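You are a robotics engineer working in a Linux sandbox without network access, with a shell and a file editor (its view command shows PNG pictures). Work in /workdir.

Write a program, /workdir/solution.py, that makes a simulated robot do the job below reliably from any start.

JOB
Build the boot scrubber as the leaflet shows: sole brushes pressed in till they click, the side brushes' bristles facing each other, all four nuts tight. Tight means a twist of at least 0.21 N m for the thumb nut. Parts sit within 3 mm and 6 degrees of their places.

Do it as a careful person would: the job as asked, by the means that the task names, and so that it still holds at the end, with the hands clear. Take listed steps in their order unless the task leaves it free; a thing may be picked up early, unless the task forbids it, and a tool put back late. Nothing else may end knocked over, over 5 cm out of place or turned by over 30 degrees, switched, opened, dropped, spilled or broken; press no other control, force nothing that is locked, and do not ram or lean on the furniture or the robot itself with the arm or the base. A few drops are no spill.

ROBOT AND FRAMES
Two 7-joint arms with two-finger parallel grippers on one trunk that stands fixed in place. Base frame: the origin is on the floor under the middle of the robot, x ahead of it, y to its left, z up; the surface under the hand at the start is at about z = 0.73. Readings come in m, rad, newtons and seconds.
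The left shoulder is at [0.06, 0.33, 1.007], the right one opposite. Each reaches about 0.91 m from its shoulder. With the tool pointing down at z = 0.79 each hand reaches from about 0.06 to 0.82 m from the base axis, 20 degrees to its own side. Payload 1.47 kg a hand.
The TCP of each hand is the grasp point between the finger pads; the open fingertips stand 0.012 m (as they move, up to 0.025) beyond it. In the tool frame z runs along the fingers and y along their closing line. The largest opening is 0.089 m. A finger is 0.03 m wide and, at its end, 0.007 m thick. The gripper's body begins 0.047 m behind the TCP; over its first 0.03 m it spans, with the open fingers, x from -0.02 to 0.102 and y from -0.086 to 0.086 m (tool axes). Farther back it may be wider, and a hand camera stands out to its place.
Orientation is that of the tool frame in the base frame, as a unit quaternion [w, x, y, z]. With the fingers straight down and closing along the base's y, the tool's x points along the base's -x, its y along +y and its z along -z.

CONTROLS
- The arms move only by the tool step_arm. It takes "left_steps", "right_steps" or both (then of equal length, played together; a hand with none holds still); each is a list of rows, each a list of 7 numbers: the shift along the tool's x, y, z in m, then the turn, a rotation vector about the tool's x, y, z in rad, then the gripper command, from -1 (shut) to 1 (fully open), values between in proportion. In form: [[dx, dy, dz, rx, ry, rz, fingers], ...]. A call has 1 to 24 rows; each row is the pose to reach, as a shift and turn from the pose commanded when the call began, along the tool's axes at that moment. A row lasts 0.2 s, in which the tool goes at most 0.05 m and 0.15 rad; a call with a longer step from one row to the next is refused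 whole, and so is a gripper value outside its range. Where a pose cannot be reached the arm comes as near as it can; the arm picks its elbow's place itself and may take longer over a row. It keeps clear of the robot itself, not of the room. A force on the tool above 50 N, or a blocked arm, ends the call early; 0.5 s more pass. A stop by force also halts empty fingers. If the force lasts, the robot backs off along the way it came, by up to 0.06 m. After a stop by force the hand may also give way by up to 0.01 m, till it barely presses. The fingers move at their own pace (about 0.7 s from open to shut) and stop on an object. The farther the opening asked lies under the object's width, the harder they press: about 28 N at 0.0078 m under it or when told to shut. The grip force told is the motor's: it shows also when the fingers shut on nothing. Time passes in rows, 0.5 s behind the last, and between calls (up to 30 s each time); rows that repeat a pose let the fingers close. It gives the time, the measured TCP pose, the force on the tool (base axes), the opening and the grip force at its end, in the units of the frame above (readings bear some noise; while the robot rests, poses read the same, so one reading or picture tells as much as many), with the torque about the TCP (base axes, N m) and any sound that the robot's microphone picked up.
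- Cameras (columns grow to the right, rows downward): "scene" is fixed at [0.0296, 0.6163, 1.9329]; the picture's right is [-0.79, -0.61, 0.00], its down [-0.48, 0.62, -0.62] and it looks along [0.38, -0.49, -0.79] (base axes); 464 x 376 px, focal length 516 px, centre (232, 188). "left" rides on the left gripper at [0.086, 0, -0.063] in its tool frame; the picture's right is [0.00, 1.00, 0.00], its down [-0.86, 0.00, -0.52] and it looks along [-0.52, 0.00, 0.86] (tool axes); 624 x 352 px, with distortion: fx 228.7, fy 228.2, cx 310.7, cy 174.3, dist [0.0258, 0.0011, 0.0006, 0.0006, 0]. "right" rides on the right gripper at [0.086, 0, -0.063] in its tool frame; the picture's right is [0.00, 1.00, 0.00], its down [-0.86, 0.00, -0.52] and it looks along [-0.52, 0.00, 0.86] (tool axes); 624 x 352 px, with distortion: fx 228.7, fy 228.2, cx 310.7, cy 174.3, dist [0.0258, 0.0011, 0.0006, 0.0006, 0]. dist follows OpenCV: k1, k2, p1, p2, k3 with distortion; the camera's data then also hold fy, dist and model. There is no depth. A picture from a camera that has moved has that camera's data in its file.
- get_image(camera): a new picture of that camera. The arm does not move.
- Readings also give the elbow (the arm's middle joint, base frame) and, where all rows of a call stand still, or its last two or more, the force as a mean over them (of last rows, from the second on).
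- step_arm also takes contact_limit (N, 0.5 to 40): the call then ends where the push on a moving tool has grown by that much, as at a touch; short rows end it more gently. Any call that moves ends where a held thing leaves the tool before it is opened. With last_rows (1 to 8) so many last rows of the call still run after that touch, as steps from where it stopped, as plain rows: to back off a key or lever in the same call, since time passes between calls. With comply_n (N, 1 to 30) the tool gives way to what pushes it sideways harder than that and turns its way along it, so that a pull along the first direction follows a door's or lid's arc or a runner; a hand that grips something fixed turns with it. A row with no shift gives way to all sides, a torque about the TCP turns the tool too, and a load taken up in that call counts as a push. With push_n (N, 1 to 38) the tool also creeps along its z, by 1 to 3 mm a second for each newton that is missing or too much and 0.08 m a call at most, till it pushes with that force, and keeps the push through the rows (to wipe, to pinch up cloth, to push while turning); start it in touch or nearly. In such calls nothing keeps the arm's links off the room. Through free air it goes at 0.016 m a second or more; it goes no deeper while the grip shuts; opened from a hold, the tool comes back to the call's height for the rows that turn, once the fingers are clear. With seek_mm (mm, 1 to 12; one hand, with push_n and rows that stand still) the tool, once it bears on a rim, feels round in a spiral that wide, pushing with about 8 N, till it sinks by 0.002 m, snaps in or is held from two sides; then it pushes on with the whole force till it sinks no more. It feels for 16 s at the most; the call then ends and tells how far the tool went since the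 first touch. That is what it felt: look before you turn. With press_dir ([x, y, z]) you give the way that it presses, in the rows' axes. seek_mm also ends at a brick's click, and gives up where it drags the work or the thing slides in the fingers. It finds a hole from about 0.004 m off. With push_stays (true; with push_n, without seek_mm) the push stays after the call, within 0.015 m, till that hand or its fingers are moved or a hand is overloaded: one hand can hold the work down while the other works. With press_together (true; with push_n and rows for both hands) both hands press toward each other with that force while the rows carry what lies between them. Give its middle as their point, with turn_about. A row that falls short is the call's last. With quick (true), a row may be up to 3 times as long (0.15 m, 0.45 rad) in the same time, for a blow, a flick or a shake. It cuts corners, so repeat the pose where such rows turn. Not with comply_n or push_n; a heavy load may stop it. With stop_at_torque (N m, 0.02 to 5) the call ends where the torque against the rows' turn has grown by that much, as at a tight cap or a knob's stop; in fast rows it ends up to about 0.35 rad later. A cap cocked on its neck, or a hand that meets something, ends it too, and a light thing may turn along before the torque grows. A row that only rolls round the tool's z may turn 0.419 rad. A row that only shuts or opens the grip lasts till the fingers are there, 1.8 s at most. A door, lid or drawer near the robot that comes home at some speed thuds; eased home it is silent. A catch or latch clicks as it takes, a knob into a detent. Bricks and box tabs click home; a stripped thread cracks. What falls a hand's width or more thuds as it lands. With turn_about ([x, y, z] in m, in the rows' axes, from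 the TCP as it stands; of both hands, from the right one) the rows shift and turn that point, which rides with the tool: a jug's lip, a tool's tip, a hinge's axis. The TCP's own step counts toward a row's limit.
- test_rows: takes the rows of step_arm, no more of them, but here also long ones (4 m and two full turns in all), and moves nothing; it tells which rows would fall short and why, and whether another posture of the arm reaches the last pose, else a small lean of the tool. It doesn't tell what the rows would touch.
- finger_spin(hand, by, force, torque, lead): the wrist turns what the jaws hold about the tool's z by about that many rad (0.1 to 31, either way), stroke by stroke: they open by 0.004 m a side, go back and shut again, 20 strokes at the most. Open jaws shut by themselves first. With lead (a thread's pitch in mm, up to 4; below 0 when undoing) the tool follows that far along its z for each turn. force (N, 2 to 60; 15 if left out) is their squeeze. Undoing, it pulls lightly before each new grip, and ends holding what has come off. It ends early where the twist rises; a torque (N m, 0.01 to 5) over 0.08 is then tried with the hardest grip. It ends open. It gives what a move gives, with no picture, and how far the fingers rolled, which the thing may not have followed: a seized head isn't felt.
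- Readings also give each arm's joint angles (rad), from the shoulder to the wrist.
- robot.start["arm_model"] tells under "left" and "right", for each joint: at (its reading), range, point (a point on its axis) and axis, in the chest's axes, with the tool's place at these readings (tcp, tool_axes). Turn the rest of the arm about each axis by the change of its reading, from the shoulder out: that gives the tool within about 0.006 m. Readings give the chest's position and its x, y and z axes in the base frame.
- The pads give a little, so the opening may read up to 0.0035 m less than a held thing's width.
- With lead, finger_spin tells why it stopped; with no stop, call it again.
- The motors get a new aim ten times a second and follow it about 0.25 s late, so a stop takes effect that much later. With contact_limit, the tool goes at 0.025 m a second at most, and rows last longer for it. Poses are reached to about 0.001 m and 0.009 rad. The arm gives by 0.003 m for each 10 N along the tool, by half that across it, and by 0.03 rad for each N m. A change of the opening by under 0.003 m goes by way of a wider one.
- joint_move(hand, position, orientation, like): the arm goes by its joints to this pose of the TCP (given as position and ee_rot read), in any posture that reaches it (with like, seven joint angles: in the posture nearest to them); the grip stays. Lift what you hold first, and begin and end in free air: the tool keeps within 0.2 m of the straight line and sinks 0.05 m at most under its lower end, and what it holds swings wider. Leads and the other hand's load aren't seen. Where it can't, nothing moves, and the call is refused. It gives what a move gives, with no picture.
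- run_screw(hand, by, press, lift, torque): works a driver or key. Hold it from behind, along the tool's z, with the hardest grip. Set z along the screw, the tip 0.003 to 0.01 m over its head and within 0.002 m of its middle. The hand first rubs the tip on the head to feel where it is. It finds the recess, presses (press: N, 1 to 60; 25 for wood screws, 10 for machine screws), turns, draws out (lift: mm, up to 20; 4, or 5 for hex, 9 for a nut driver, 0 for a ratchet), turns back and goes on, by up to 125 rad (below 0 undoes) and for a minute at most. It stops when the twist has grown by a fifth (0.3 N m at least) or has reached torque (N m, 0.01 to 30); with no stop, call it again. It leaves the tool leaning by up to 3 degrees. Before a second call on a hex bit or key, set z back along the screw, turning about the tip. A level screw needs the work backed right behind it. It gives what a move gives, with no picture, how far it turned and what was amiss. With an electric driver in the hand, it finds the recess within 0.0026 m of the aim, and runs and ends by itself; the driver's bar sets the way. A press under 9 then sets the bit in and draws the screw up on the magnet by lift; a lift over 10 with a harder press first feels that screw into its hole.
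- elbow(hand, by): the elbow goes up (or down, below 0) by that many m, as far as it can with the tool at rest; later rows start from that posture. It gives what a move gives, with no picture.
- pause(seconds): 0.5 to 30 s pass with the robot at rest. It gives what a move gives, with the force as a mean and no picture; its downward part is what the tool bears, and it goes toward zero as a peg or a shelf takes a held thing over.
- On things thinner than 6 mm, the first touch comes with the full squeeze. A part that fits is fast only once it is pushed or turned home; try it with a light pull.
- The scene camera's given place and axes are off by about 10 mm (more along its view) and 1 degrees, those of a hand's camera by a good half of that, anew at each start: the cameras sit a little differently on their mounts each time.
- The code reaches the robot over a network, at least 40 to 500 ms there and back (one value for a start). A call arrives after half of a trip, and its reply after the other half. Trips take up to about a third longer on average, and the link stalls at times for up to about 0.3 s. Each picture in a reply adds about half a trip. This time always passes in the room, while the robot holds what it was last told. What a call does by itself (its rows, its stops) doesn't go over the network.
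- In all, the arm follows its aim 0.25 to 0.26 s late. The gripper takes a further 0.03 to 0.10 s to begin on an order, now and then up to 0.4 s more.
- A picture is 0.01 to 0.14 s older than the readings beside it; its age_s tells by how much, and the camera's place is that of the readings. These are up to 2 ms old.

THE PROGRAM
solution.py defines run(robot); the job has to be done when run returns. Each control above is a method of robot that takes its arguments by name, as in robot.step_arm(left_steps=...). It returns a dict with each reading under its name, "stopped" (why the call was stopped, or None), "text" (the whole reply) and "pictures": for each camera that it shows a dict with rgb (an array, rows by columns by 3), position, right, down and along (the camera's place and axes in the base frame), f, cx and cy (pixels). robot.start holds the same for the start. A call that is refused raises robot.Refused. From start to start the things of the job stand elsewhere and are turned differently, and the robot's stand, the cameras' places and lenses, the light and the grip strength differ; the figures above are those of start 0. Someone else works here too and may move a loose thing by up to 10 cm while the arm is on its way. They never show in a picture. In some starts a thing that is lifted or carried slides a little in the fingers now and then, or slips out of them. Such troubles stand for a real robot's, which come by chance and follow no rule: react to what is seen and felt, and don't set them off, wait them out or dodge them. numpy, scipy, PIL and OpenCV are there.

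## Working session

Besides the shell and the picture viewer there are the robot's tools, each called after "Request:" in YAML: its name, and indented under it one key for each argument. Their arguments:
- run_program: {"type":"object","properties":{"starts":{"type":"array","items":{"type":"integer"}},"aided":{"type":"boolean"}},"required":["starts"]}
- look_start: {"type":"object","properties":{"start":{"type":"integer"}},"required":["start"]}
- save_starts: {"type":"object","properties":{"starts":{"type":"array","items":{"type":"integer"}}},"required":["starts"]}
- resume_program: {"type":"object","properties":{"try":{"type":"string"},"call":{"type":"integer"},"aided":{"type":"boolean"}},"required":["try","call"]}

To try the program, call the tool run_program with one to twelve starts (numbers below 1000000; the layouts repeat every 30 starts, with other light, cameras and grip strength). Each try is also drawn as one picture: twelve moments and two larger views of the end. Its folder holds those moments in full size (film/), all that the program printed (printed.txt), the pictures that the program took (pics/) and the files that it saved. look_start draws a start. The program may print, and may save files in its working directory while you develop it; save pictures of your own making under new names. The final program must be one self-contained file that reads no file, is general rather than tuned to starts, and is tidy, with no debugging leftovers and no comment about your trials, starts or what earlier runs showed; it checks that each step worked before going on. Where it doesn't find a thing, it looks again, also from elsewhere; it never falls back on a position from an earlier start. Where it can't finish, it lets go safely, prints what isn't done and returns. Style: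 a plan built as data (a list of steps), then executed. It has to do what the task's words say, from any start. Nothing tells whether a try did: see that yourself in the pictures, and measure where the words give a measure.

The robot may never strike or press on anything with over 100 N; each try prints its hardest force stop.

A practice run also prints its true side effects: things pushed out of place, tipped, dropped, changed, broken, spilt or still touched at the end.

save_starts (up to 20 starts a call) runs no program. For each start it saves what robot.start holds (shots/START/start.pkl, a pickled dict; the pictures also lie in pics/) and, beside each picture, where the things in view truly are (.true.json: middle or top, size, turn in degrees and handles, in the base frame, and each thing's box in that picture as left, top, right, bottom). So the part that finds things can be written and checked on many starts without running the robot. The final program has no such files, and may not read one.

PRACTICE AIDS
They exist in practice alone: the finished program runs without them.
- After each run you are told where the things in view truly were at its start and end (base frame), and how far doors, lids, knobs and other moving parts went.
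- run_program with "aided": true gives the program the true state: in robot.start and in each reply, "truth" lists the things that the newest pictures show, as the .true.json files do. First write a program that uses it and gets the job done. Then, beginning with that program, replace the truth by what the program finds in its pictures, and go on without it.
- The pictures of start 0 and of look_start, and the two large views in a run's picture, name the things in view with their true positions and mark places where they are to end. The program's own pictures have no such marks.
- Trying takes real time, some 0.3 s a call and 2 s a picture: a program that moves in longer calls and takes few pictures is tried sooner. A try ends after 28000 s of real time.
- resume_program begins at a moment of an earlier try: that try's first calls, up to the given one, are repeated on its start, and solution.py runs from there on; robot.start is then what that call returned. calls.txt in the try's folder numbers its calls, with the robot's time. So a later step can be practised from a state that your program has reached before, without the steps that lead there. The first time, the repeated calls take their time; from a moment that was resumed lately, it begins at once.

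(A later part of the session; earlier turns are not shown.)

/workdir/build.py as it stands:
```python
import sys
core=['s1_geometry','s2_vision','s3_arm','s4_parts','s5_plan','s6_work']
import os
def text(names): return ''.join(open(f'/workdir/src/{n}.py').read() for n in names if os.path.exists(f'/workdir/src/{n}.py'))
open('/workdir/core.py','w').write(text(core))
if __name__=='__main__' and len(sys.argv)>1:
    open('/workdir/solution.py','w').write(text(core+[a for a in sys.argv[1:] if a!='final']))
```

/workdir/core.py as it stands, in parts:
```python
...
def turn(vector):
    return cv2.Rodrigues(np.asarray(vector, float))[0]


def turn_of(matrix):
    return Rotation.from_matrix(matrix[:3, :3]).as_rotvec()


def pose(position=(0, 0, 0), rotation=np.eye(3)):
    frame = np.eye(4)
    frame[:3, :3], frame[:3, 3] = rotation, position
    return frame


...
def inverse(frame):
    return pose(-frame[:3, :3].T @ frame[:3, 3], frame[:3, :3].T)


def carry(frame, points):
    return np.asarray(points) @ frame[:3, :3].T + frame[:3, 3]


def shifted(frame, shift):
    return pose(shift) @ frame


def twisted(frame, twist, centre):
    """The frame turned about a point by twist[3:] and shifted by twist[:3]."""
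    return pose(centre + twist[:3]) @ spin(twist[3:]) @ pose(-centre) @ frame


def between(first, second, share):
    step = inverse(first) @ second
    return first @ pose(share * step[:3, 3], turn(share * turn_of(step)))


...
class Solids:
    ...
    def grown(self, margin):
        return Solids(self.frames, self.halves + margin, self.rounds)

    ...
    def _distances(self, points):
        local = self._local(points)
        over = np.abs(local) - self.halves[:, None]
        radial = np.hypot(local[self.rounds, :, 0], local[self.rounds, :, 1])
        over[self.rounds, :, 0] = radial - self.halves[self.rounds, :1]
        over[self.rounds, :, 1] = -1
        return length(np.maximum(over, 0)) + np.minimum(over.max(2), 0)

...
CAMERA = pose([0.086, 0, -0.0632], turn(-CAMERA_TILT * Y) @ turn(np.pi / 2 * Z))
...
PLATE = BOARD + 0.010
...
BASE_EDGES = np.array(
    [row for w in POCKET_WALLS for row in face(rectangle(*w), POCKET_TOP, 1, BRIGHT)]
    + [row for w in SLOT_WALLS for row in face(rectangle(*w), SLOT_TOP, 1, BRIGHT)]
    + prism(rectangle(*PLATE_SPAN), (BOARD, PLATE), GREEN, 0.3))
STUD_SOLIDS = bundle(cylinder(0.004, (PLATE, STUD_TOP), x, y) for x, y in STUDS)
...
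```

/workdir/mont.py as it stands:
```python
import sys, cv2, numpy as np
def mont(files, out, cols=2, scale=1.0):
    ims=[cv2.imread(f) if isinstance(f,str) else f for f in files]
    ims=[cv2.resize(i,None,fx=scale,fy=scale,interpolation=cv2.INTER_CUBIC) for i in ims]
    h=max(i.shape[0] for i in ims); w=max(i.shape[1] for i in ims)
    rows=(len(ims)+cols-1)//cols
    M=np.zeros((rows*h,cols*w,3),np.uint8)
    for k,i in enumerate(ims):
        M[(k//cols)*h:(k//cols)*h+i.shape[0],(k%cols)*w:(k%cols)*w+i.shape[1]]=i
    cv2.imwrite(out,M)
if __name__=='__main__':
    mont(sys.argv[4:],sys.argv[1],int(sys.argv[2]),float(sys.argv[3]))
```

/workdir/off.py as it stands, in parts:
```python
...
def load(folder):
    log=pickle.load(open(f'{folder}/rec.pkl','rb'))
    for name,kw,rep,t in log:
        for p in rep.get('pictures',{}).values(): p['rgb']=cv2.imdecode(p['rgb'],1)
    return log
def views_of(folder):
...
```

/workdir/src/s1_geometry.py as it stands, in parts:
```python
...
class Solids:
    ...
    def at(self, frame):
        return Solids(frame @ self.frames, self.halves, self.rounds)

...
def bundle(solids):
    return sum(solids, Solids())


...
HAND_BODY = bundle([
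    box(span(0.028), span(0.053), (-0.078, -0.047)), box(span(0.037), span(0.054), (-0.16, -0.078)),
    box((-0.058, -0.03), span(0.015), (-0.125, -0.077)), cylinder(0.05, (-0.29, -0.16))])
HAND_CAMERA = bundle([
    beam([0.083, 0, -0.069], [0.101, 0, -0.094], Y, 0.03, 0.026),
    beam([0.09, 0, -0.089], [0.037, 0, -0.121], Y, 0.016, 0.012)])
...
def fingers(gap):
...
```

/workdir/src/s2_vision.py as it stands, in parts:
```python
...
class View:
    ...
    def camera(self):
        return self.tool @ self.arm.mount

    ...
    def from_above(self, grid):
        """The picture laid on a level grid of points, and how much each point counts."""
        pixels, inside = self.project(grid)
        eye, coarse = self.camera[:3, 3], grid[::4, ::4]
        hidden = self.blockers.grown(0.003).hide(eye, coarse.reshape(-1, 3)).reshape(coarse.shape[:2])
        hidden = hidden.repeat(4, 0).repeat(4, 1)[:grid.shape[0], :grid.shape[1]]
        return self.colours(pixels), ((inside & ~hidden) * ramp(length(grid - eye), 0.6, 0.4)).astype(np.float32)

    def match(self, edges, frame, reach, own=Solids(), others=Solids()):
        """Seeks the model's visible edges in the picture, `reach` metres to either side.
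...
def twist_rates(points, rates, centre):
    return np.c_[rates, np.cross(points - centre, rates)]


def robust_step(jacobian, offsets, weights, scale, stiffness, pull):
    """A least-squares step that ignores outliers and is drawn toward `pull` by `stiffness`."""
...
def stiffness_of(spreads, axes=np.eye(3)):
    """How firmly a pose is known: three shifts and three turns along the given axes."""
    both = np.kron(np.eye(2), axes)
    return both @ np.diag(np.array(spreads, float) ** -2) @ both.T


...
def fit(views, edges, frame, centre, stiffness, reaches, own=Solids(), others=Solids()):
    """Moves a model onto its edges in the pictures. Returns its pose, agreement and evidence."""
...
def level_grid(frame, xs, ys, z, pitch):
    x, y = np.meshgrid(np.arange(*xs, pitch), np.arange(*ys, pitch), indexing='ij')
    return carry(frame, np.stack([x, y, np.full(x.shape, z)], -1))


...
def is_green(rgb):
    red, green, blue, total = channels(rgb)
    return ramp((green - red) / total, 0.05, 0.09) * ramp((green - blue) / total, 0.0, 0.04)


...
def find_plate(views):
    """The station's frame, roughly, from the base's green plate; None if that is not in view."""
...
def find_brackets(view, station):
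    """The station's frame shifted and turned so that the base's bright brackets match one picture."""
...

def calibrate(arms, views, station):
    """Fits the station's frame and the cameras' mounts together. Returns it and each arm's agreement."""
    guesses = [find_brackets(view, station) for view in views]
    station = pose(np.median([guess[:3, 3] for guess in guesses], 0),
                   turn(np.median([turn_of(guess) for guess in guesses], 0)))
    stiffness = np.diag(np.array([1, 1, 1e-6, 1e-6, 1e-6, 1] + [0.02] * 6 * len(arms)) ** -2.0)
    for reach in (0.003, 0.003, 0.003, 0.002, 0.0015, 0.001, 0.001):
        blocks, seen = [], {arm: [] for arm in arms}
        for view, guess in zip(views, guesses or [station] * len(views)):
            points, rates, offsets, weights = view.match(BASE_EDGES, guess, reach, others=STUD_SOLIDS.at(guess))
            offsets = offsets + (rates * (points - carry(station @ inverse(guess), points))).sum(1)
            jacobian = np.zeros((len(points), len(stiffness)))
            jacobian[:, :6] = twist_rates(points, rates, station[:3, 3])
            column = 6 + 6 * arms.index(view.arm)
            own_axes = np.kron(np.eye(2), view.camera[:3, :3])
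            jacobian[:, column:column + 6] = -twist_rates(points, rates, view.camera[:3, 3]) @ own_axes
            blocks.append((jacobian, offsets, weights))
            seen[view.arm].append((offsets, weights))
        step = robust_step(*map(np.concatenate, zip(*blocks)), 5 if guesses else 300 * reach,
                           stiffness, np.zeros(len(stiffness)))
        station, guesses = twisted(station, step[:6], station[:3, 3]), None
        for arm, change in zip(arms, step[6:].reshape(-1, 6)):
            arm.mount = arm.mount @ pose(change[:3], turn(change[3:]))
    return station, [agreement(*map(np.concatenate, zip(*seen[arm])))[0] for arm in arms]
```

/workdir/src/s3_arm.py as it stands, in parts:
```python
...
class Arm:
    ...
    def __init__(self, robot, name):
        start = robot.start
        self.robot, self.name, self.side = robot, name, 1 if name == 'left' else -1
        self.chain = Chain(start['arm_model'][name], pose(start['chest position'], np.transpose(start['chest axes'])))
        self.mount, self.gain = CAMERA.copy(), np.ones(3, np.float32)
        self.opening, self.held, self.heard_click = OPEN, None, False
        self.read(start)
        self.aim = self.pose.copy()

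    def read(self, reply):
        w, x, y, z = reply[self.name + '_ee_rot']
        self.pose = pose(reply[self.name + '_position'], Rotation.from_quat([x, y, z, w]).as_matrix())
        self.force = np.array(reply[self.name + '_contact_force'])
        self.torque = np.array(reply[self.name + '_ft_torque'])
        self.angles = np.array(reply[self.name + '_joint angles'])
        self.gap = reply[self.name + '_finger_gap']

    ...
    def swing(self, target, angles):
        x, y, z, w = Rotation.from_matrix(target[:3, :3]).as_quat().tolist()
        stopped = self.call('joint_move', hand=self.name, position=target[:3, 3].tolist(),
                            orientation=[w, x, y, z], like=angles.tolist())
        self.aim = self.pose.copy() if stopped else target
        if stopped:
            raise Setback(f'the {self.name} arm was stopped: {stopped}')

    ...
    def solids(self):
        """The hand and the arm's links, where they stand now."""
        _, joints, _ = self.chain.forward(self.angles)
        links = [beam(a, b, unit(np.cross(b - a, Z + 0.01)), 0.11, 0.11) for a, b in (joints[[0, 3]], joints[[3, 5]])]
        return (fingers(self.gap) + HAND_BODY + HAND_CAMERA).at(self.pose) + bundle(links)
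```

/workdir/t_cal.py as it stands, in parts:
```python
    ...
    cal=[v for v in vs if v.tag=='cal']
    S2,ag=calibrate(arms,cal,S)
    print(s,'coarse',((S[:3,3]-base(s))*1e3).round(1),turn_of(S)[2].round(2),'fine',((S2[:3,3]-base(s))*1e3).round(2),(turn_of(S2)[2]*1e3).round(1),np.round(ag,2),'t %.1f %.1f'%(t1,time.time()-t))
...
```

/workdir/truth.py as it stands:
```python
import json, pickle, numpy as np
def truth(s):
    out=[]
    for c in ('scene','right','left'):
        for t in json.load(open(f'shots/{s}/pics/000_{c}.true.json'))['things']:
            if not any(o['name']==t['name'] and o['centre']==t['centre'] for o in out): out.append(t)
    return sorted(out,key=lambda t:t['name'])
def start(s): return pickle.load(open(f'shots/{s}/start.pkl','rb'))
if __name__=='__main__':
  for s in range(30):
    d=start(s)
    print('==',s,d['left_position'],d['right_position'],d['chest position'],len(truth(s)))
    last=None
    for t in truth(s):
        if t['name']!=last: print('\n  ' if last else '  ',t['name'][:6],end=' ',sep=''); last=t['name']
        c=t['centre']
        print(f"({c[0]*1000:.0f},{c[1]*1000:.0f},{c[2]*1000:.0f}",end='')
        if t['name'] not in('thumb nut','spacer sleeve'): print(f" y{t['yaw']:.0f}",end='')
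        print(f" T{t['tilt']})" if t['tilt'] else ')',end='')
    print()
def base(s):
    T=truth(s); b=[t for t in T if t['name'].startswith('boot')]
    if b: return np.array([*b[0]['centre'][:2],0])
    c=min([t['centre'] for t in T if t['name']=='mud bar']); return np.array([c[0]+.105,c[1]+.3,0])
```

```bash
cd /workdir; cat > /tmp/a.py <<'E'
import sys; sys.path.insert(0,'/workdir')
from off import *
arms,vs,log=views_of('runs/008_start0')
grid = level_grid(np.eye(4), (0.1, 1.0), (-0.6, 0.6), PLATE, 0.004)
ims=[]
for v in vs[:2]:
    rgb,w=v.from_above(grid); print(w.max(), v.camera[:3,3], v.blockers.grown(.003)._distances(v.camera[None,:3,3]).ravel().round(3))
    ims+= [np.clip(rgb,0,255).astype('u1')[...,::-1], np.repeat((w*255).astype('u1')[...,None],3,2), np.repeat((is_green(rgb)*255).astype('u1')[...,None],3,2)]
mont(ims,'v/a.png',3,1.5)
E
python /tmp/a.py
```

```text
0.0 [0.3413 0.1752 1.1014] [ 0.101  0.085  0.076  0.091  0.088  0.101  0.085  0.076  0.091  0.088  0.056  0.049  0.115  0.1   -0.001  0.017  0.253  0.126  0.238  0.231  0.233  0.209  0.211  0.334  0.334  0.318  0.339  0.34
  0.238  0.244  0.287  0.282  0.284  0.294  0.516  0.346]
0.0 [ 0.2878 -0.1161  1.1541] [ 0.372  0.364  0.346  0.368  0.359  0.29   0.273  0.273  0.249  0.246  0.262  0.255  0.321  0.274  0.276  0.284  0.452  0.286  0.101  0.084  0.075  0.091  0.088  0.101  0.085  0.076  0.091  0.088
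  0.055  0.048  0.114  0.1   -0.     0.017  0.254  0.125]
```

View /workdir/v/a.png

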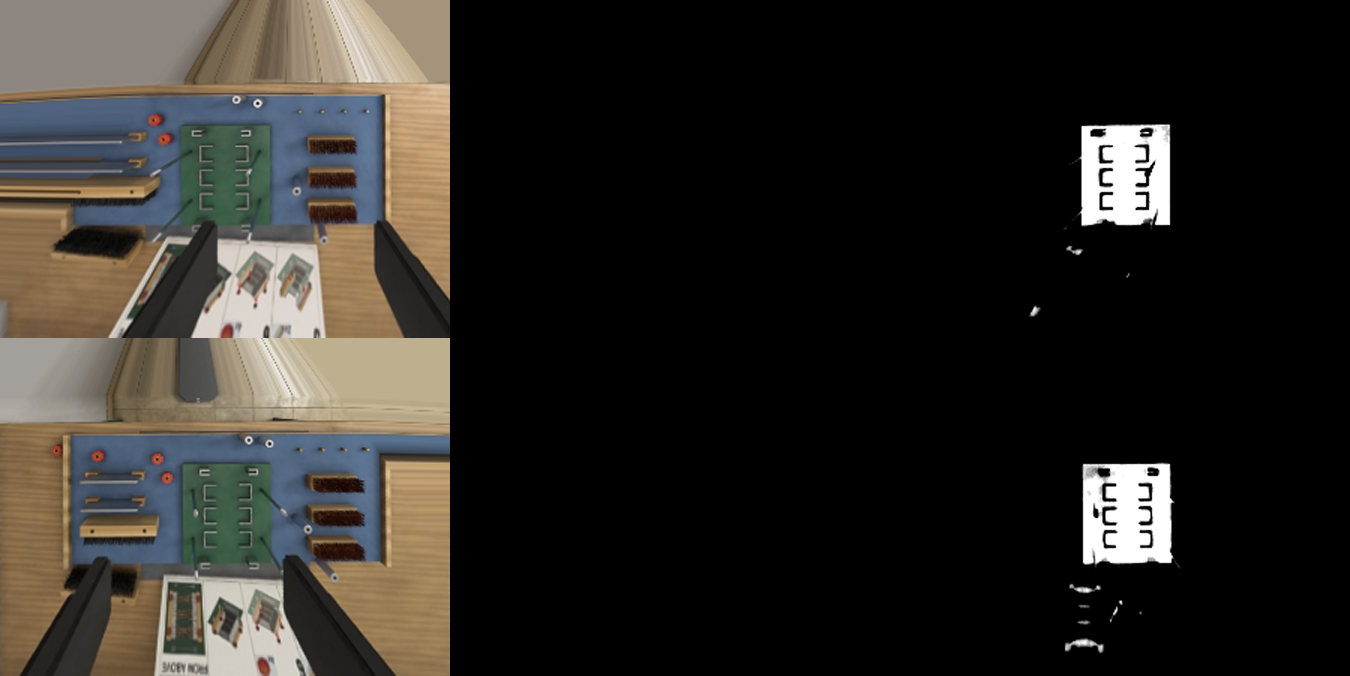

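```bash
cd /workdir; sed -i 's/return ((enter < leave) \& (leave > 0) \& (enter < 1)).any(0)/return ((enter < leave) \& (enter > 0) \& (enter < 1)).any(0)/' src/s1_geometry.py
python - <<'E'
import re
s=open('/workdir/src/s3_arm.py').read()
s=s.replace("return (fingers(self.gap) + HAND_BODY + HAND_CAMERA).at(self.pose) + bundle(links)","return (fingers(self.gap) + HAND_BODY + HAND_CAMERA).at(self.pose) + bundle(links)")
open('/workdir/src/s3_arm.py','w').write(s)
E
python t_cal.py
```

```text
0 coarse [3. 9. 0.] -0.0 fine [-0.21  0.43 -0.  ] -131.8 [0.83 0.83] t 0.5 5.5
     [ 9.8 -1.3 -2. ] [ -1.  -73.  115.5] [[-0.2, -0.1], [-0.4, -0.4], [-0.3, -0.3], [-0.6, -0.1], [-0.5, 1.2], [3.3, -5.3], [3.2, -0.1]]
     [ 4.5 -1.5 -6.9] [  2.6 -70.1 118.7] [[0.1, 0.1], [0.5, 0.1], [0.7, 0.1], [0.4, 0.1], [-0.1, -1.2], [-4.2, -2.5], [0.2, 1.4]]
1 coarse [ 1. -1.  0.] -0.0 fine [0.36 0.92 0.  ] -263.2 [0.87 0.7 ] t 0.5 6.2
     [27.6  0.2 -7.6] [  -3.8 -129.6  218. ] [[-0.1, 0.2], [0.2, 0.2], [0.1, 0.3], [0.2, -0.1], [1.6, 0.8], [-0.8, 0.2], [4.2, -1.8]]
     [25.8 10.9 -0.1] [  -8.6 -142.1  221.7] [[-0.1, -0.0], [-0.7, -2.4], [-1.4, -1.0], [-0.0, -0.3], [2.6, -0.4], [0.2, -0.1]]
2 coarse [ 3. -5.  0.] -0.0 fine [0.89 0.72 0.  ] 37.2 [0.84 0.73] t 0.7 7.2
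     [-4.9 -0.7 -4.4] [  3.4  25.5 -38.1] [[-0.1, 0.3], [0.1, 0.4], [-0.2, 0.4], [0.1, 0.4], [-1.5, -1.4], [-0.4, 1.3], [-0.3, -0.3]]
     [-1.4 -3.4 -6.5] [ -7.2  30.6 -40. ] [[0.0, -1.2], [0.0, -1.3], [-0.1, -1.3], [-0.0, -1.1], [1.0, -1.5], [-2.4, 0.9], [1.7, 0.1]]
3 coarse [-1. -1.  0.] -0.0 fine [-0.35  1.02 -0.  ] 254.0 [0.84 0.63] t 0.7 7.3
     [-18.    4.    0.7] [   3.7  129.  -213.7] [[-0.1, 0.3], [-0.1, 0.2], [-0.1, 0.1], [-0.3, 0.3], [1.0, 0.1], [2.6, -1.0], [2.4, -1.3]]
     [-21.4   0.2 -11.5] [  -8.8  141.6 -217.3] [[0.7, -1.6], [0.6, -0.8], [0.5, -0.9], [0.5, -1.0], [1.1, -1.2]]
4 coarse [ 7. -1.  0.] -0.0 fine [0.19 0.95 0.  ] 159.7 [0.85 0.76] t 0.5 6.3
5 coarse [3. 5. 0.] -0.0 fine [-0.36 -0.14 -0.  ] -147.7 [0.64 0.83] t 0.5 7.0
6 coarse [-1.  5.  0.] -0.0 fine [ 0.31  0.39 -0.  ] 143.1 [0.8  0.84] t 0.6 7.6
7 coarse [-9.  7.  0.] -0.0 fine [ 0.67  0.16 -0.  ] 77.2 [0.62 0.85] t 0.5 6.9
8 coarse [-5.  3.  0.] -0.0 fine [-0.03  0.08 -0.  ] 24.8 [0.83 0.87] t 0.8 8.0
9 coarse [-1.  3.  0.] -0.0 fine [ 0.15 -1.08  0.  ] -40.8 [0.89 0.78] t 0.8 8.0
10 coarse [-13.   7.   0.] -0.0 fine [-0.35  0.73  0.  ] -153.8 [0.75 0.74] t 0.6 7.7
11 coarse [-5.  7.  0.] -0.0 fine [ 0.49  0.87 -0.  ] 30.1 [0.85 0.77] t 0.7 8.0
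```

View /workdir/v/a.png

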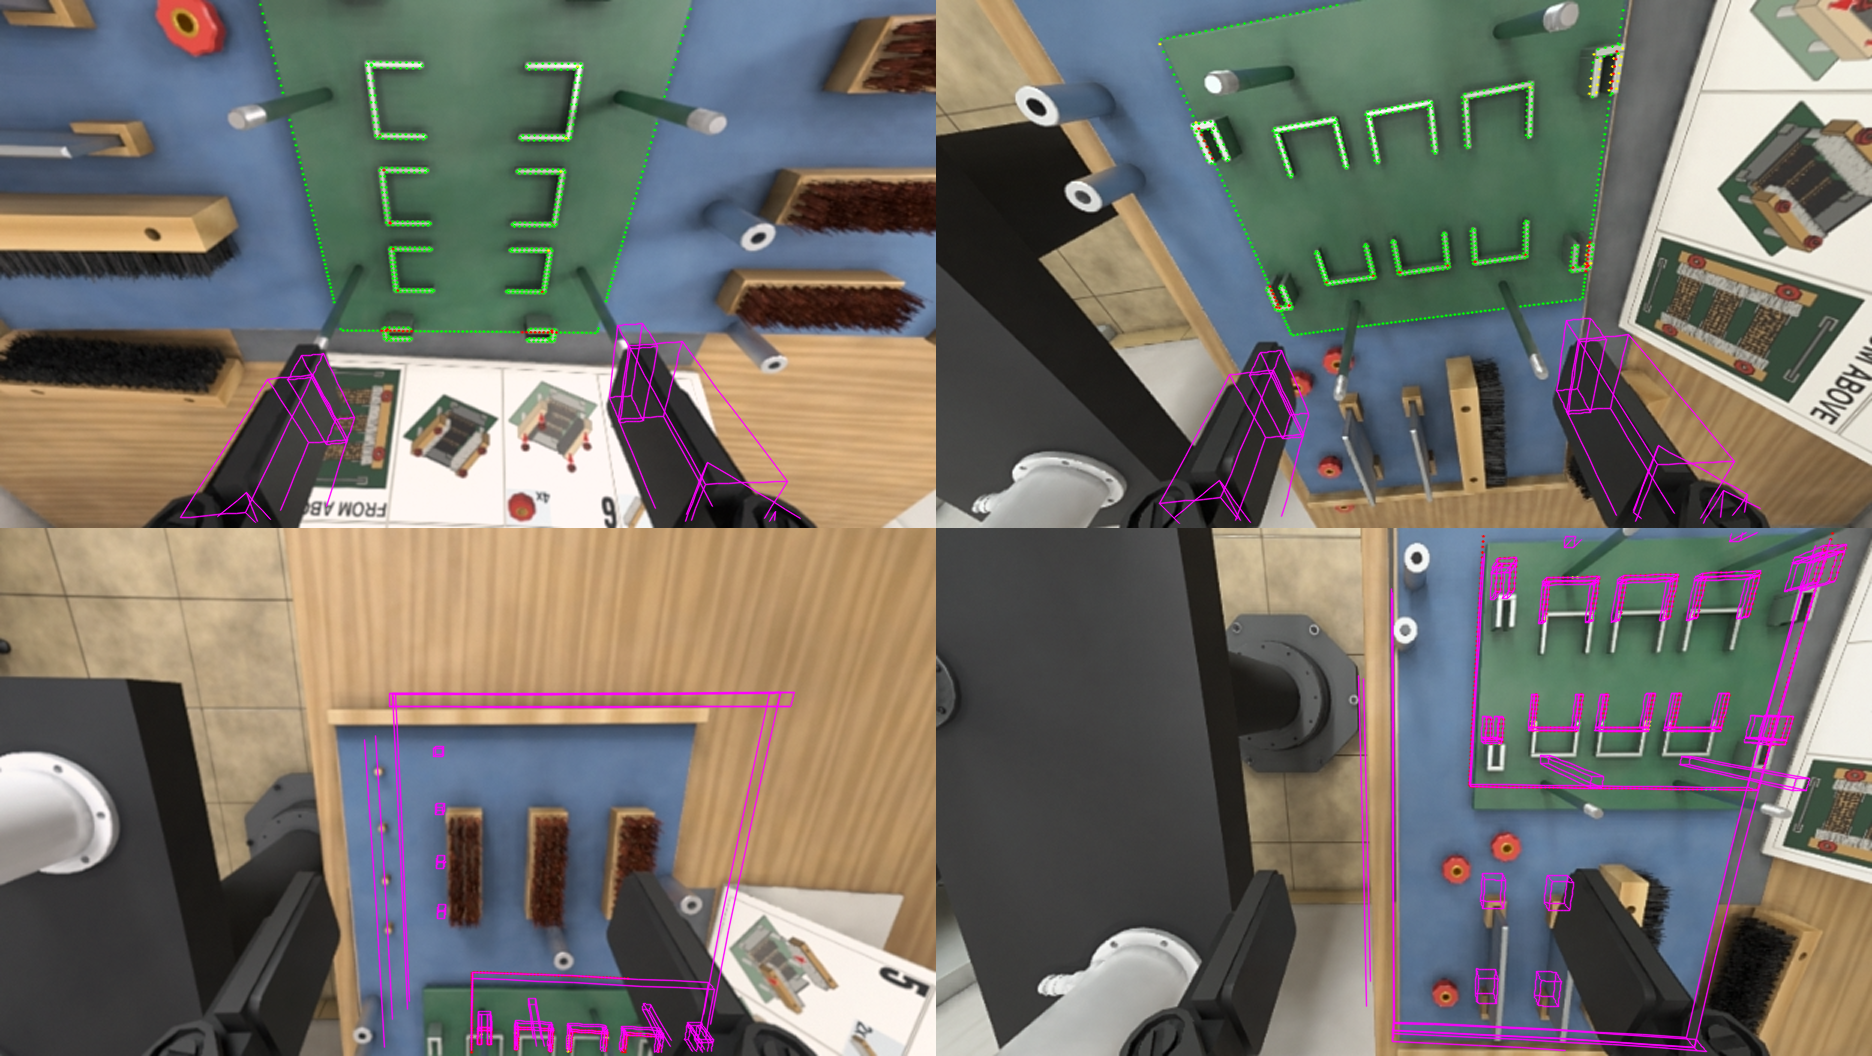

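```bash
cd /workdir; python - <<'E'
s=open('src/s2_vision.py').read()
i=s.index('def calibrate(')
s=s[:i]+'''def adjust(arms, views, guesses, station, reach, scale, firmness):
    """One joint step for the station's frame and the cameras' mounts. Returns the new frame."""
    stiffness = np.diag(np.array([1, 1, 1e-6, 1e-6, 1e-6, 1] + ([0.004] * 3 + [0.007] * 3) * len(arms)) ** -2.0)
    drifts = [inverse(arm.mount) @ CAMERA for arm in arms]
    pull = np.concatenate([np.zeros(6)] + [np.r_[drift[:3, 3], turn_of(drift)] for drift in drifts])
    blocks = []
    for view, guess in zip(views, guesses):
        points, rates, offsets, weights = view.match(BASE_EDGES, guess, reach, others=STUD_SOLIDS.at(guess))
        offsets = offsets + (rates * (points - carry(station @ inverse(guess), points))).sum(1)
        jacobian = np.zeros((len(points), len(pull)))
        jacobian[:, :6] = twist_rates(points, rates, station[:3, 3])
        column = 6 + 6 * arms.index(view.arm)
        own_axes = np.kron(np.eye(2), view.camera[:3, :3])
        jacobian[:, column:column + 6] = -twist_rates(points, rates, view.camera[:3, 3]) @ own_axes
        blocks.append((jacobian, offsets, weights))
    step = robust_step(*map(np.concatenate, zip(*blocks)), scale, firmness * stiffness, pull)
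    for arm, change in zip(arms, step[6:].reshape(-1, 6)):
        arm.mount = arm.mount @ pose(change[:3], turn(change[3:]))
    return twisted(station, step[:6], station[:3, 3])


def calibrate(arms, close_views, other_views, station):
    """Fits the station's frame and the cameras' mounts together. Returns the frame."""
    guesses = [find_brackets(view, station) for view in close_views]
    station = pose(np.median([guess[:3, 3] for guess in guesses], 0),
                   turn(np.median([turn_of(guess) for guess in guesses], 0)))
    station = adjust(arms, close_views, guesses, station, 0.003, 5, 100)
    for reach in (0.003, 0.002):
        station = adjust(arms, close_views, [station] * len(close_views), station, reach, 1.5, 100)
    views = close_views + other_views
    for reach in (0.003, 0.003, 0.002, 0.0015, 0.001):
        station = adjust(arms, views, [station] * len(views), station, reach, 400 * reach, 3)
    return station
'''
open('src/s2_vision.py','w').write(s)
s=open('t_cal.py').read()
s=s.replace("S2,ag=calibrate(arms,cal,S)","S2=calibrate(arms,cal,[v for v in vs if v.tag in('survey','start')],S); ag=[min(fit([v],BASE_EDGES,S2,0*Z,np.eye(6),(),others=STUD_SOLIDS.at(S2))[1] for v in cal if v.arm is a) for a in arms]")
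s=s.replace("if s<4:","if s<12:")
open('t_cal.py','w').write(s)
E
python t_cal.py
```

```text
0 coarse [3. 9. 0.] -0.0 fine [-0.11  0.43  0.  ] 1.9 [0.74 0.82] t 0.7 12.8
     [-1.8 -1.4 -2.3] [-0.2 -4.1 -0.1] [[-0.4, -0.1], [-0.5, -0.4], [-0.5, -0.3], [-0.7, -0.2], [-0.3, -0.6], [0.2, 0.2], [-0.2, -0.2]]
     [-6.8 -1.6 -6.5] [ 1.5 -4.1  4.4] [[0.2, 0.2], [0.4, 0.0], [0.5, 0.2], [0.4, 0.2], [0.2, 0.5], [-0.2, 0.5], [0.2, 0.3]]
1 coarse [ 1. -1.  0.] -0.0 fine [ 0.28  0.61 -0.  ] -1.6 [0.79 0.53] t 0.7 9.0
     [ 3.2 -3.  -9.9] [-1.7  6.8 -5. ] [[0.1, 0.6], [0.5, 0.4], [0.3, 0.4], [0.4, 0.3], [0.1, 0.5], [-0.5, -0.5], [0.3, -0.0]]
     [ 3.8  7.3 -3. ] [-8.1 -2.3 -2.6] [[-1.0, 0.2], [-0.7, -1.3], [-0.5, -0.9], [-0.1, -0.9], [-0.3, -0.5], [-0.1, -0.5]]
2 coarse [ 3. -5.  0.] -0.0 fine [ 0.93  0.27 -0.  ] -0.7 [0.76 0.78] t 0.8 11.9
     [-1.6 -1.  -4.3] [ 2.8  6.3 -4.9] [[-0.1, 0.8], [0.1, 0.8], [-0.1, 0.8], [0.1, 0.8], [-0.1, 0.1], [-0.8, -0.1], [0.2, 0.6]]
     [ 2.7 -3.  -6.6] [-5.9  8.8 -9.1] [[-0.1, -0.8], [-0.0, -0.8], [-0.0, -0.8], [-0.0, -0.7], [-0.3, -0.4], [-0.0, -0.9], [0.3, -1.1]]
3 coarse [-1. -1.  0.] -0.0 fine [-0.23  0.91 -0.  ] 1.4 [0.78 0.48] t 0.6 11.6
     [ 3.5  3.  -0.3] [ 5.8 -2.6  2.6] [[-0.4, 0.4], [-0.3, 0.4], [-0.2, 0.3], [-0.4, 0.4], [-0.4, -0.0], [0.4, -0.1], [-0.0, 0.3]]
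     [  2.8  -2.  -12.7] [-9.2  7.  -2.9] [[0.6, -1.7], [0.4, -0.5], [0.8, -0.7], [0.5, -1.1], [-0.3, -0.6], [-0.4, -0.5], [0.4, -0.3]]
4 coarse [ 7. -1.  0.] -0.0 fine [ 0.28  0.97 -0.  ] 1.1 [0.82 0.7 ] t 0.8 11.6
     [  1.4 -13.4   4.2] [ 5.1  8.7 -6.4] [[-0.4, 0.2], [-0.2, 0.5], [-0.4, 0.2], [-0.1, 0.3], [-0.1, 0.2], [0.1, 0.4]]
     [ 3.6 -2.1  1.4] [-10.2   0.5 -13.3] [[0.3, -0.7], [0.4, -0.6], [0.4, -0.5], [0.3, -0.9], [-0.0, -0.2], [-0.5, -0.6], [0.5, -0.3]]
5 coarse [3. 5. 0.] -0.0 fine [-0.16 -0.35 -0.  ] -2.4 [0.7  0.68] t 0.8 10.8
     [-3.4 -1.4 -8. ] [-3.1  0.9 11.1] [[0.8, -0.3], [0.6, -0.4], [0.8, -0.3], [0.7, -0.1], [0.5, -0.7], [-0.1, -0.8], [0.5, -0.7]]
     [ 0.1 -0.   6.3] [-1.7  2.   4.3] [[-0.7, 0.5], [-0.7, 0.4], [-0.4, 0.4], [-0.7, 0.2], [-0.2, 0.8], [0.8, -0.3], [-0.4, -0.2]]
6 coarse [-1.  5.  0.] -0.0 fine [ 0.31  0.44 -0.  ] 0.5 [0.75 0.8 ] t 0.9 10.3
     [-2.6  0.5  0.5] [0.3 7.4 0.4] [[0.1, 0.8], [-0.2, 0.7], [0.1, 0.8], [-0.1, 0.9], [-0.3, 0.5], [-0.1, -0.2], [0.2, 0.5]]
     [-2.4 -1.8  6.9] [-5.2 -4.5  7.2] [[0.1, -0.6], [0.1, -0.5], [0.1, -0.7], [0.1, -0.6], [-0.2, -0.3], [-0.1, 0.0], [0.0, -0.7]]
7 coarse [-9.  7.  0.] -0.0 fine [ 0.53  0.23 -0.  ] 1.7 [0.55 0.83] t 1.0 11.8
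     [ 2.   1.7 -3.5] [ -1.7   0.5 -11.2] [[-1.1, 0.5], [-0.8, 0.2], [-0.6, 0.6], [-1.1, 0.8], [-0.5, 0.1], [0.4, 0.2], [-0.1, 0.3]]
     [-0.5  4.4 -7.2] [ -8.9 -18.3  -3. ] [[0.5, -0.3], [0.3, -0.4], [0.5, -0.2], [0.4, -0.3], [-0.1, -0.2], [0.2, -0.0]]
8 coarse [-5.  3.  0.] -0.0 fine [-0.24 -0.29  0.  ] 2.2 [0.75 0.74] t 0.8 10.5
     [-4.   4.9  5.3] [1.5 3.7 2.4] [[-0.1, -0.8], [-0.2, -0.6], [-0.2, -0.4], [-0.2, -0.8], [0.3, -0.9], [0.9, -0.2], [-0.1, -0.4]]
     [1.6 3.6 5.2] [ 2.2  2.6 -9.1] [[0.1, 0.6], [0.0, 0.7], [0.1, 1.0], [0.1, 0.7], [0.2, 1.0], [-0.2, 0.2], [0.1, 0.4]]
9 coarse [-1.  3.  0.] -0.0 fine [ 0.97 -0.45  0.  ] -3.1 [0.81 0.57] t 0.8 11.2
     [ 5.  -2.3 10.9] [ 3.   0.4 -2.3] [[0.4, 0.4], [0.3, 0.3], [0.2, 0.2], [0.4, 0.2], [-0.1, -0.3], [0.2, -0.3]]
     [ 2.6 -2.7  6.3] [-5.4 -8.5  4.7] [[-1.0, -0.2], [-0.8, 0.0], [-0.9, -0.4], [-1.2, -0.3], [-0.8, 0.4], [-0.6, -0.9], [-0.2, -0.4]]
10 coarse [-13.   7.   0.] -0.0 fine [-0.25  0.85 -0.  ] 3.3 [0.64 0.74] t 0.8 11.0
     [-4.6  1.4 -8.1] [-10.5   0.1 -11.4] [[-1.1, 0.3], [-0.8, -0.4], [-0.6, -0.1], [-0.9, -0.3], [-0.5, -0.4], [0.3, -0.0], [-0.3, 0.4]]
     [ 0.9  0.8 -9.9] [-1.3 -1.   1.4] [[0.5, -0.1], [0.5, 0.1], [0.8, 0.0], [0.7, 0.0], [0.2, 0.2], [0.3, 0.5]]
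11 coarse [-5.  7.  0.] -0.0 fine [ 0.49  0.77 -0.  ] -0.8 [0.81 0.76] t 0.8 10.4
     [-4.2  1.8  0.7] [ 1.8 -0.  -6.5] [[0.2, 0.5], [0.1, 0.7], [0.2, 0.3], [0.1, 0.6], [-0.1, 0.2], [-0.3, -0.2], [0.2, 0.7]]
     [-0.9  4.8 -3.2] [-1.3 -6.2  0.1] [[-0.2, -0.8], [-0.1, -0.9], [-0.1, -0.7], [-0.0, -0.9], [-0.7, -0.2], [-0.1, -0.1], [0.1, -0.7]]
```

View /workdir/v/a.png

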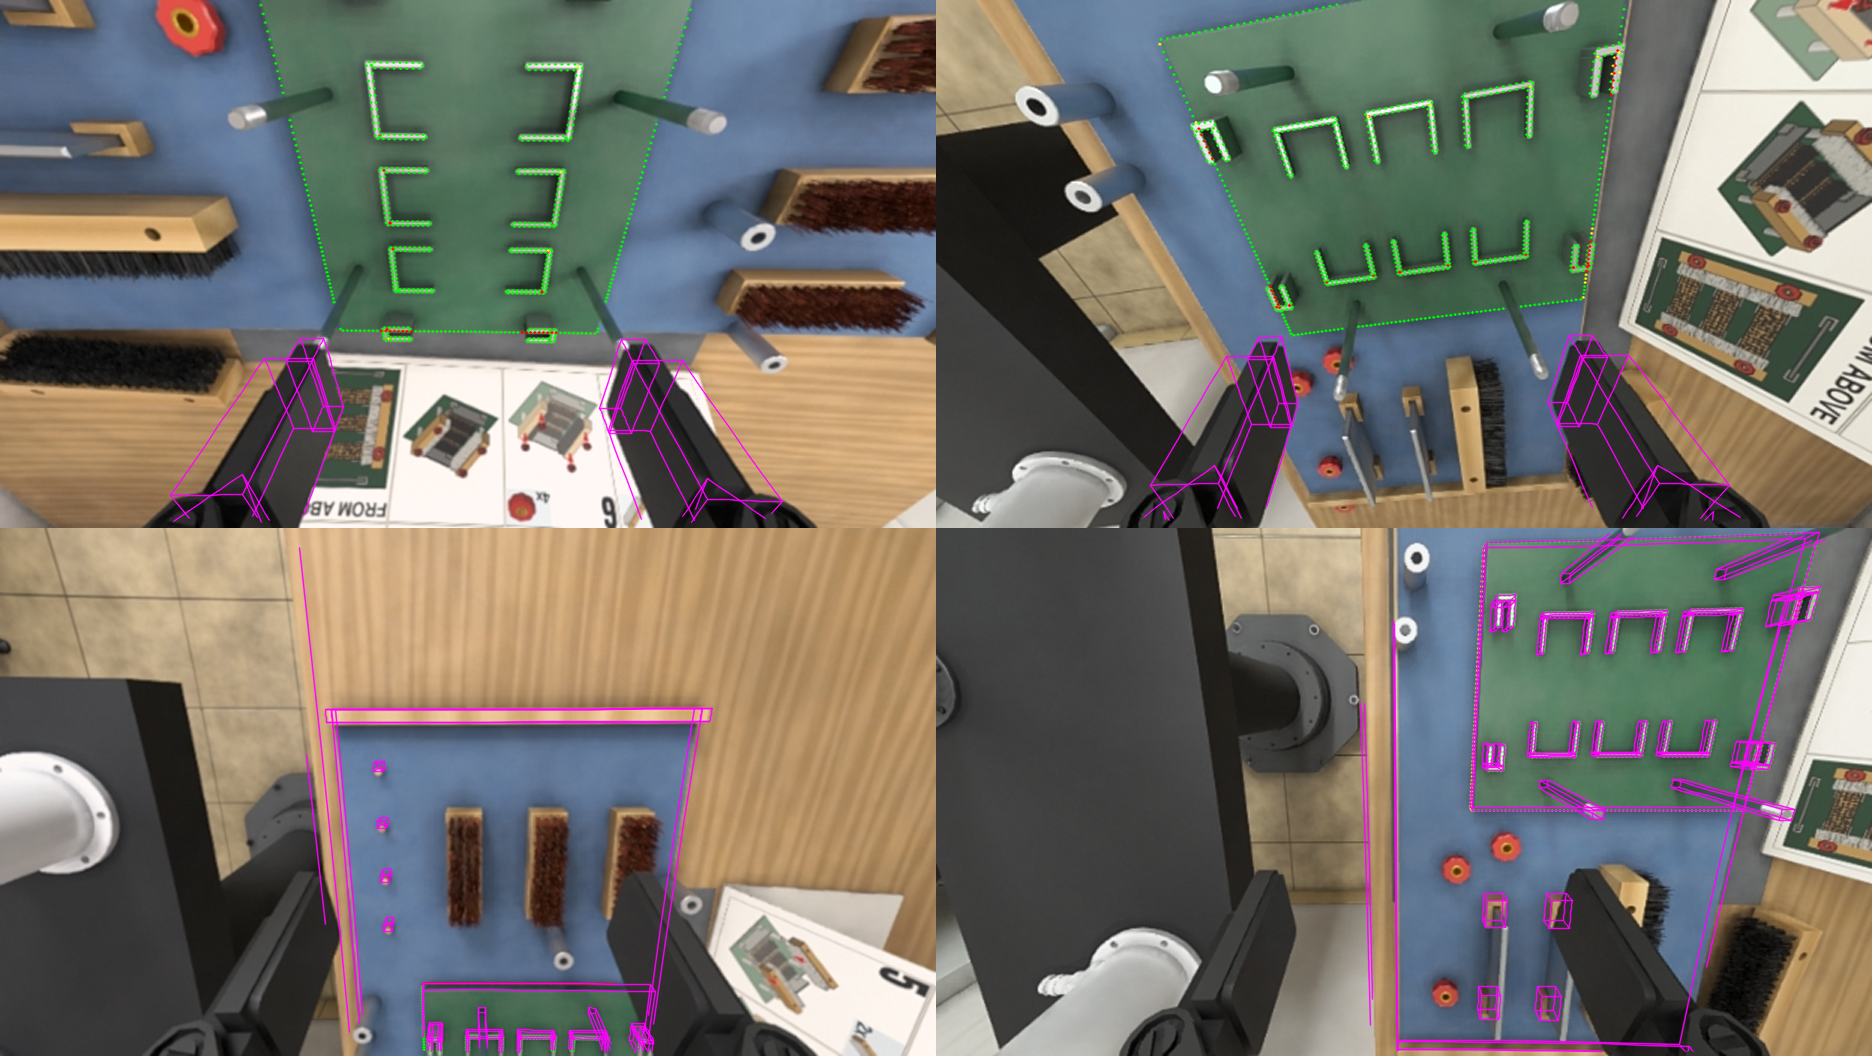

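```bash
cd /workdir; python - <<'E'
s=open('src/s2_vision.py').read()
i=s.index('def adjust(')
s=s[:i]+'''def adjust(arm, views, guesses, station, reach, scale, firmness):
    """One joint step for the station's frame and the camera's mount. Returns the new frame."""
    blocks = []
    for view, guess in zip(views, guesses):
        points, rates, offsets, weights = view.match(BASE_EDGES, guess, reach, others=STUD_SOLIDS.at(guess))
        offsets = offsets + (rates * (points - carry(station @ inverse(guess), points))).sum(1)
        own_axes = np.kron(np.eye(2), view.camera[:3, :3])
        blocks.append((np.c_[twist_rates(points, rates, station[:3, 3]),
                             -twist_rates(points, rates, view.camera[:3, 3]) @ own_axes], offsets, weights))
    stiffness = firmness * np.diag(np.array([1, 1, 1e-6, 1e-6, 1e-6, 1] + [0.005] * 3 + [0.007] * 3) ** -2.0)
    drift = inverse(arm.mount) @ CAMERA
    step = robust_step(*map(np.concatenate, zip(*blocks)), scale, stiffness,
                       np.r_[np.zeros(6), drift[:3, 3], turn_of(drift)])
    arm.mount = arm.mount @ pose(step[6:9], turn(step[9:]))
    return twisted(station, step[:6], station[:3, 3])


def calibrate(arm, close_views, other_views, station):
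    """Fits the camera's mount and the station's frame together. Returns the frame."""
    guesses = [find_brackets(view, station) for view in close_views]
    station = pose(np.median([guess[:3, 3] for guess in guesses], 0),
                   turn(np.median([turn_of(guess) for guess in guesses], 0)))
    station = adjust(arm, close_views, guesses, station, 0.003, 5, 100)
    for reach in (0.003, 0.002):
        station = adjust(arm, close_views, [station] * len(close_views), station, reach, 1.5, 100)
    views = close_views + other_views
    for reach in (0.003, 0.003, 0.002, 0.0015, 0.001):
        station = adjust(arm, views, [station] * len(views), station, reach, 400 * reach, 3)
    return station
'''
s=s.replace("return self.tool @ self.arm.mount","return shifted(self.tool @ self.arm.mount, self.arm.bias)")
open('src/s2_vision.py','w').write(s)
s=open('src/s3_arm.py').read()
s=s.replace("self.mount, self.gain = CAMERA.copy(), np.ones(3, np.float32)","self.mount, self.bias, self.gain = CAMERA.copy(), np.zeros(3), np.ones(3, np.float32)")
s=s.replace("self.pose = pose(reply[self.name + '_position'], Rotation","self.pose = pose(reply[self.name + '_position'] + self.bias, Rotation")
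s=s.replace("position=target[:3, 3].tolist(),","position=(target[:3, 3] - self.bias).tolist(),")
open('src/s3_arm.py','w').write(s)
E
cat > t_cal.py <<'E'
from off import *
from truth import base
import sys
for s in range(12):
    arms,vs,log=views_of(f'runs/008_start{s}'); t=time.time()
    S=find_plate([v for v in vs if v.tag=='start']); t1=time.time()-t
    Ss=[calibrate(a,[v for v in vs if v.tag=='cal' and v.arm is a],[v for v in vs if v.tag in('survey','start') and v.arm is a],S) for a in arms]
    S2=between(*Ss,.5)
    for a,Sa in zip(arms,Ss): a.bias=S2[:3,3]-Sa[:3,3]
    print(s,'fine',((S2[:3,3]-base(s))*1e3).round(2),[(turn_of(x)[2]*1e3).round(1).item() for x in Ss],'bias',(arms[0].bias*1e3).round(2),'t %.1f %.1f'%(t1,time.time()-t))
    for a in arms:
        d=inverse(CAMERA)@a.mount; E=[];A=[]
        for v in vs:
            if v.arm is a and v.tag in('cal','survey'):
                F,sc,n=fit([v],BASE_EDGES,S2,np.array([0,0,PLATE]),stiffness_of([.01,.01,1e-6,1e-6,1e-6,.05]),(.002,.001),others=STUD_SOLIDS.at(S2))
                if n>100: E.append(((F[:2,3]-S2[:2,3])*1e3).round(1).tolist()); A.append(sc)
        print('    ',(d[:3,3]*1e3).round(1),(turn_of(d)*1e3).round(1),E,round(min(A),2))
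    pickle.dump((S2,[(a.mount,a.bias) for a in arms]),open(f'runs/008_start{s}/cal.pkl','wb'))
E
python t_cal.py
```

```text
0 fine [-0.17  0.37 -0.  ] [1.7, -0.1] bias [ 0.43  0.22 -0.  ] t 0.7 12.2
     [-1.8 -1.7 -2. ] [-1.2 -4.5  1.7] [[0.1, 0.2], [0.0, -0.1], [0.0, -0.1], [-0.2, 0.1], [-0.0, -0.3], [-0.1, 0.2], [-0.0, -0.1]] 0.7
     [-7.2 -1.5 -6.4] [ 2.  -3.2  5.8] [[-0.2, -0.0], [-0.0, -0.2], [0.1, 0.1], [0.0, 0.1], [-0.1, 0.3], [-0.1, -0.1], [0.0, -0.0]] 0.8
1 fine [0.22 0.43 0.  ] [-0.5, -0.1] bias [-0.42 -0.55  0.  ] t 0.7 10.4
     [ 3.4 -2.8 -9.8] [-1.1  6.3 -6.9] [[-0.2, 0.3], [0.1, 0.1], [-0.1, -0.0], [0.1, -0.1], [-0.0, 0.2], [-0.1, -0.3], [0.0, -0.1]] 0.81
     [ 4.2  7.1 -2.5] [-8.2 -3.2 -3.7] [[-0.5, 1.0], [-0.1, -0.7], [-0.1, -0.3], [0.3, -0.1], [0.1, -0.0], [-0.0, 0.3]] 0.88
2 fine [ 0.93  0.26 -0.  ] [0.1, -0.6] bias [-0.02 -0.81 -0.  ] t 0.8 9.6
     [-1.8 -0.7 -4.3] [ 3.9  7.3 -6.1] [[-0.2, -0.0], [0.1, 0.0], [-0.2, 0.0], [0.1, 0.1], [0.1, -0.6], [-0.3, -0.4], [0.1, -0.0]] 0.74
     [ 2.8 -2.9 -6.6] [-5.2  8.3 -9.2] [[-0.1, 0.0], [-0.0, 0.0], [0.0, 0.0], [0.0, 0.1], [-0.1, 0.3], [0.1, -0.5], [0.2, -0.2]] 0.77
3 fine [-0.08  0.61 -0.  ] [0.4, -0.4] bias [ 0.44 -0.68 -0.  ] t 0.7 9.5
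     [ 3.4  2.9 -0.1] [ 5.5 -2.5  3.1] [[-0.0, 0.1], [-0.0, 0.1], [0.0, -0.1], [-0.1, 0.0], [-0.2, -0.4], [0.5, -0.6], [0.1, -0.1]] 0.65
     [  3.   -1.4 -12.4] [-7.6  6.6  0.6] [[0.2, -0.5], [0.0, 0.3], [0.0, 0.1], [-0.2, 0.1], [-0.5, 0.3], [0.3, -0.7], [0.1, -0.1]] 0.51
4 fine [ 0.34  0.77 -0.  ] [-0.3, 0.4] bias [ 0.31 -0.48 -0.  ] t 0.6 8.2
     [  1.3 -13.8   4.2] [ 3.8  8.8 -5.4] [[-0.2, -0.1], [-0.0, 0.2], [-0.1, -0.1], [0.1, 0.0], [-0.0, -0.2], [0.1, -0.0]] 0.87
     [ 3.3 -2.2  1.5] [-10.5   0.9 -11.1] [[-0.0, -0.0], [0.0, 0.1], [-0.1, 0.2], [-0.0, -0.1], [-0.1, 0.6], [-0.1, -0.1], [0.2, -0.1]] 0.66
5 fine [-0.1  -0.33 -0.  ] [0.7, 0.1] bias [-0.7   0.33 -0.  ] t 0.8 8.8
     [-2.9 -1.3 -7.9] [-3.  -0.2  8.3] [[0.1, -0.0], [-0.1, -0.1], [0.0, -0.0], [-0.1, 0.1], [-0.0, -0.5], [0.1, -0.2], [0.1, 0.1]] 0.72
     [-0.  -0.6  6.7] [-3.8  3.4  1.6] [[0.0, 0.1], [-0.0, -0.1], [0.1, 0.0], [0.0, -0.0], [-0.0, 0.4], [0.2, -0.1], [-0.0, -0.3]] 0.71
6 fine [ 0.33  0.5  -0.  ] [0.5, 0.2] bias [ 0.02 -0.65 -0.  ] t 0.6 8.5
     [-2.7  0.8  0.6] [ 1.2  7.9 -0. ] [[0.2, 0.1], [-0.2, 0.0], [0.1, 0.0], [-0.0, 0.1], [-0.2, -0.1], [0.1, -0.4], [0.1, -0.1]] 0.78
     [-2.3 -1.6  7. ] [-4.3 -4.9  7.6] [[0.1, -0.0], [0.0, 0.1], [0.1, -0.1], [0.1, -0.0], [-0.1, 0.2], [0.1, 0.2], [-0.1, -0.1]] 0.78
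7 fine [ 0.28  0.31 -0.  ] [-0.3, -0.6] bias [ 0.62 -0.4  -0.  ] t 0.7 10.5
     [ 2.2  1.  -2.6] [-4.  -0.7 -9.4] [[0.0, 0.1], [-0.0, -0.0], [-0.0, -0.0], [-0.0, 0.0], [0.1, -0.4], [0.5, -0.5], [0.2, -0.2]] 0.68
     [-0.7  4.7 -7.2] [ -7.7 -18.3  -0.4] [[0.0, 0.0], [-0.0, -0.0], [0.1, 0.1], [-0.0, -0.0], [-0.2, 0.1], [0.1, -0.1]] 0.89
8 fine [-0.32 -0.32 -0.  ] [0.6, 1.3] bias [ 0.15  0.76 -0.  ] t 0.8 11.3
     [-3.9  4.6  4.9] [0.3 3.1 5.1] [[0.0, -0.0], [-0.1, 0.0], [-0.0, 0.2], [0.0, 0.0], [0.1, -0.4], [0.1, -0.5], [0.2, -0.1]] 0.69
     [1.9 3.7 4.9] [ 2.5  2.1 -9.8] [[-0.0, -0.1], [0.0, -0.0], [0.0, 0.2], [-0.1, -0.1], [-0.0, 0.3], [-0.6, -0.2], [0.1, -0.1]] 0.83
9 fine [ 0.72 -0.37  0.  ] [0.6, 0.8] bias [-0.71 -0.25 -0.  ] t 0.8 10.5
     [ 5.  -1.9 10.8] [ 4.4  0.9 -6.1] [[-0.0, 0.1], [-0.0, -0.0], [-0.1, 0.0], [0.0, 0.0], [0.0, -0.4], [0.1, -0.1]] 0.85
     [ 2.5 -4.   6.6] [-10.1  -7.6   1.6] [[0.0, -0.1], [-0.0, 0.1], [-0.0, 0.0], [-0.0, -0.0], [-0.2, 0.7], [-0.4, -0.4], [0.2, -0.1]] 0.57
10 fine [-0.37  0.79 -0.  ] [0.5, 0.7] bias [0.74 0.1  0.  ] t 0.8 10.5
     [-4.3  0.8 -7.5] [-12.4  -1.4  -8. ] [[-0.1, 0.5], [0.0, -0.1], [0.1, 0.0], [0.0, -0.4], [-0.2, -0.3], [-0.4, -0.2], [0.1, 0.1]] 0.72
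     [ 0.7  1.1 -9.7] [-0.7 -0.4  4.1] [[-0.0, -0.0], [-0.1, -0.0], [0.1, -0.1], [0.0, 0.1], [-0.1, 0.2], [0.0, -0.1]] 0.86
11 fine [ 0.49  0.67 -0.  ] [-0.2, -1.3] bias [-0.12 -0.66  0.  ] t 0.8 10.0
     [-4.3  2.2  0.7] [ 3.2  0.5 -7.5] [[0.1, -0.1], [-0.0, 0.1], [0.1, -0.3], [-0.1, 0.0], [-0.0, -0.2], [0.0, -0.1], [0.1, 0.2]] 0.78
     [-0.7  4.9 -3.1] [-0.5 -7.   0.4] [[-0.1, -0.0], [-0.0, -0.1], [0.1, 0.1], [0.1, -0.2], [-0.4, 0.5], [0.2, 0.2], [0.0, 0.0]] 0.63
```

```bash
cd /workdir; cat >> off.py <<'E'
def calibrated(folder):
    arms,vs,log=views_of(folder); S,M=pickle.load(open(f'{folder}/cal.pkl','rb'))
    for a,(m,b) in zip(arms,M): a.mount,a.bias=m,b
    return S,arms,vs,log
def bgr(rgb): return np.clip(rgb,0,255).astype('u1')[...,::-1].copy()
E
cat > /tmp/a.py <<'E'
import sys; sys.path.insert(0,'/workdir')
from off import *
S,arms,vs,log=calibrated(f'runs/008_start{sys.argv[1]}')
mont([bgr(v.rgb) for v in vs if v.tag in('survey','park')],'v/a.png',3,1)
E
python /tmp/a.py 4
```

```text
(no output)
```

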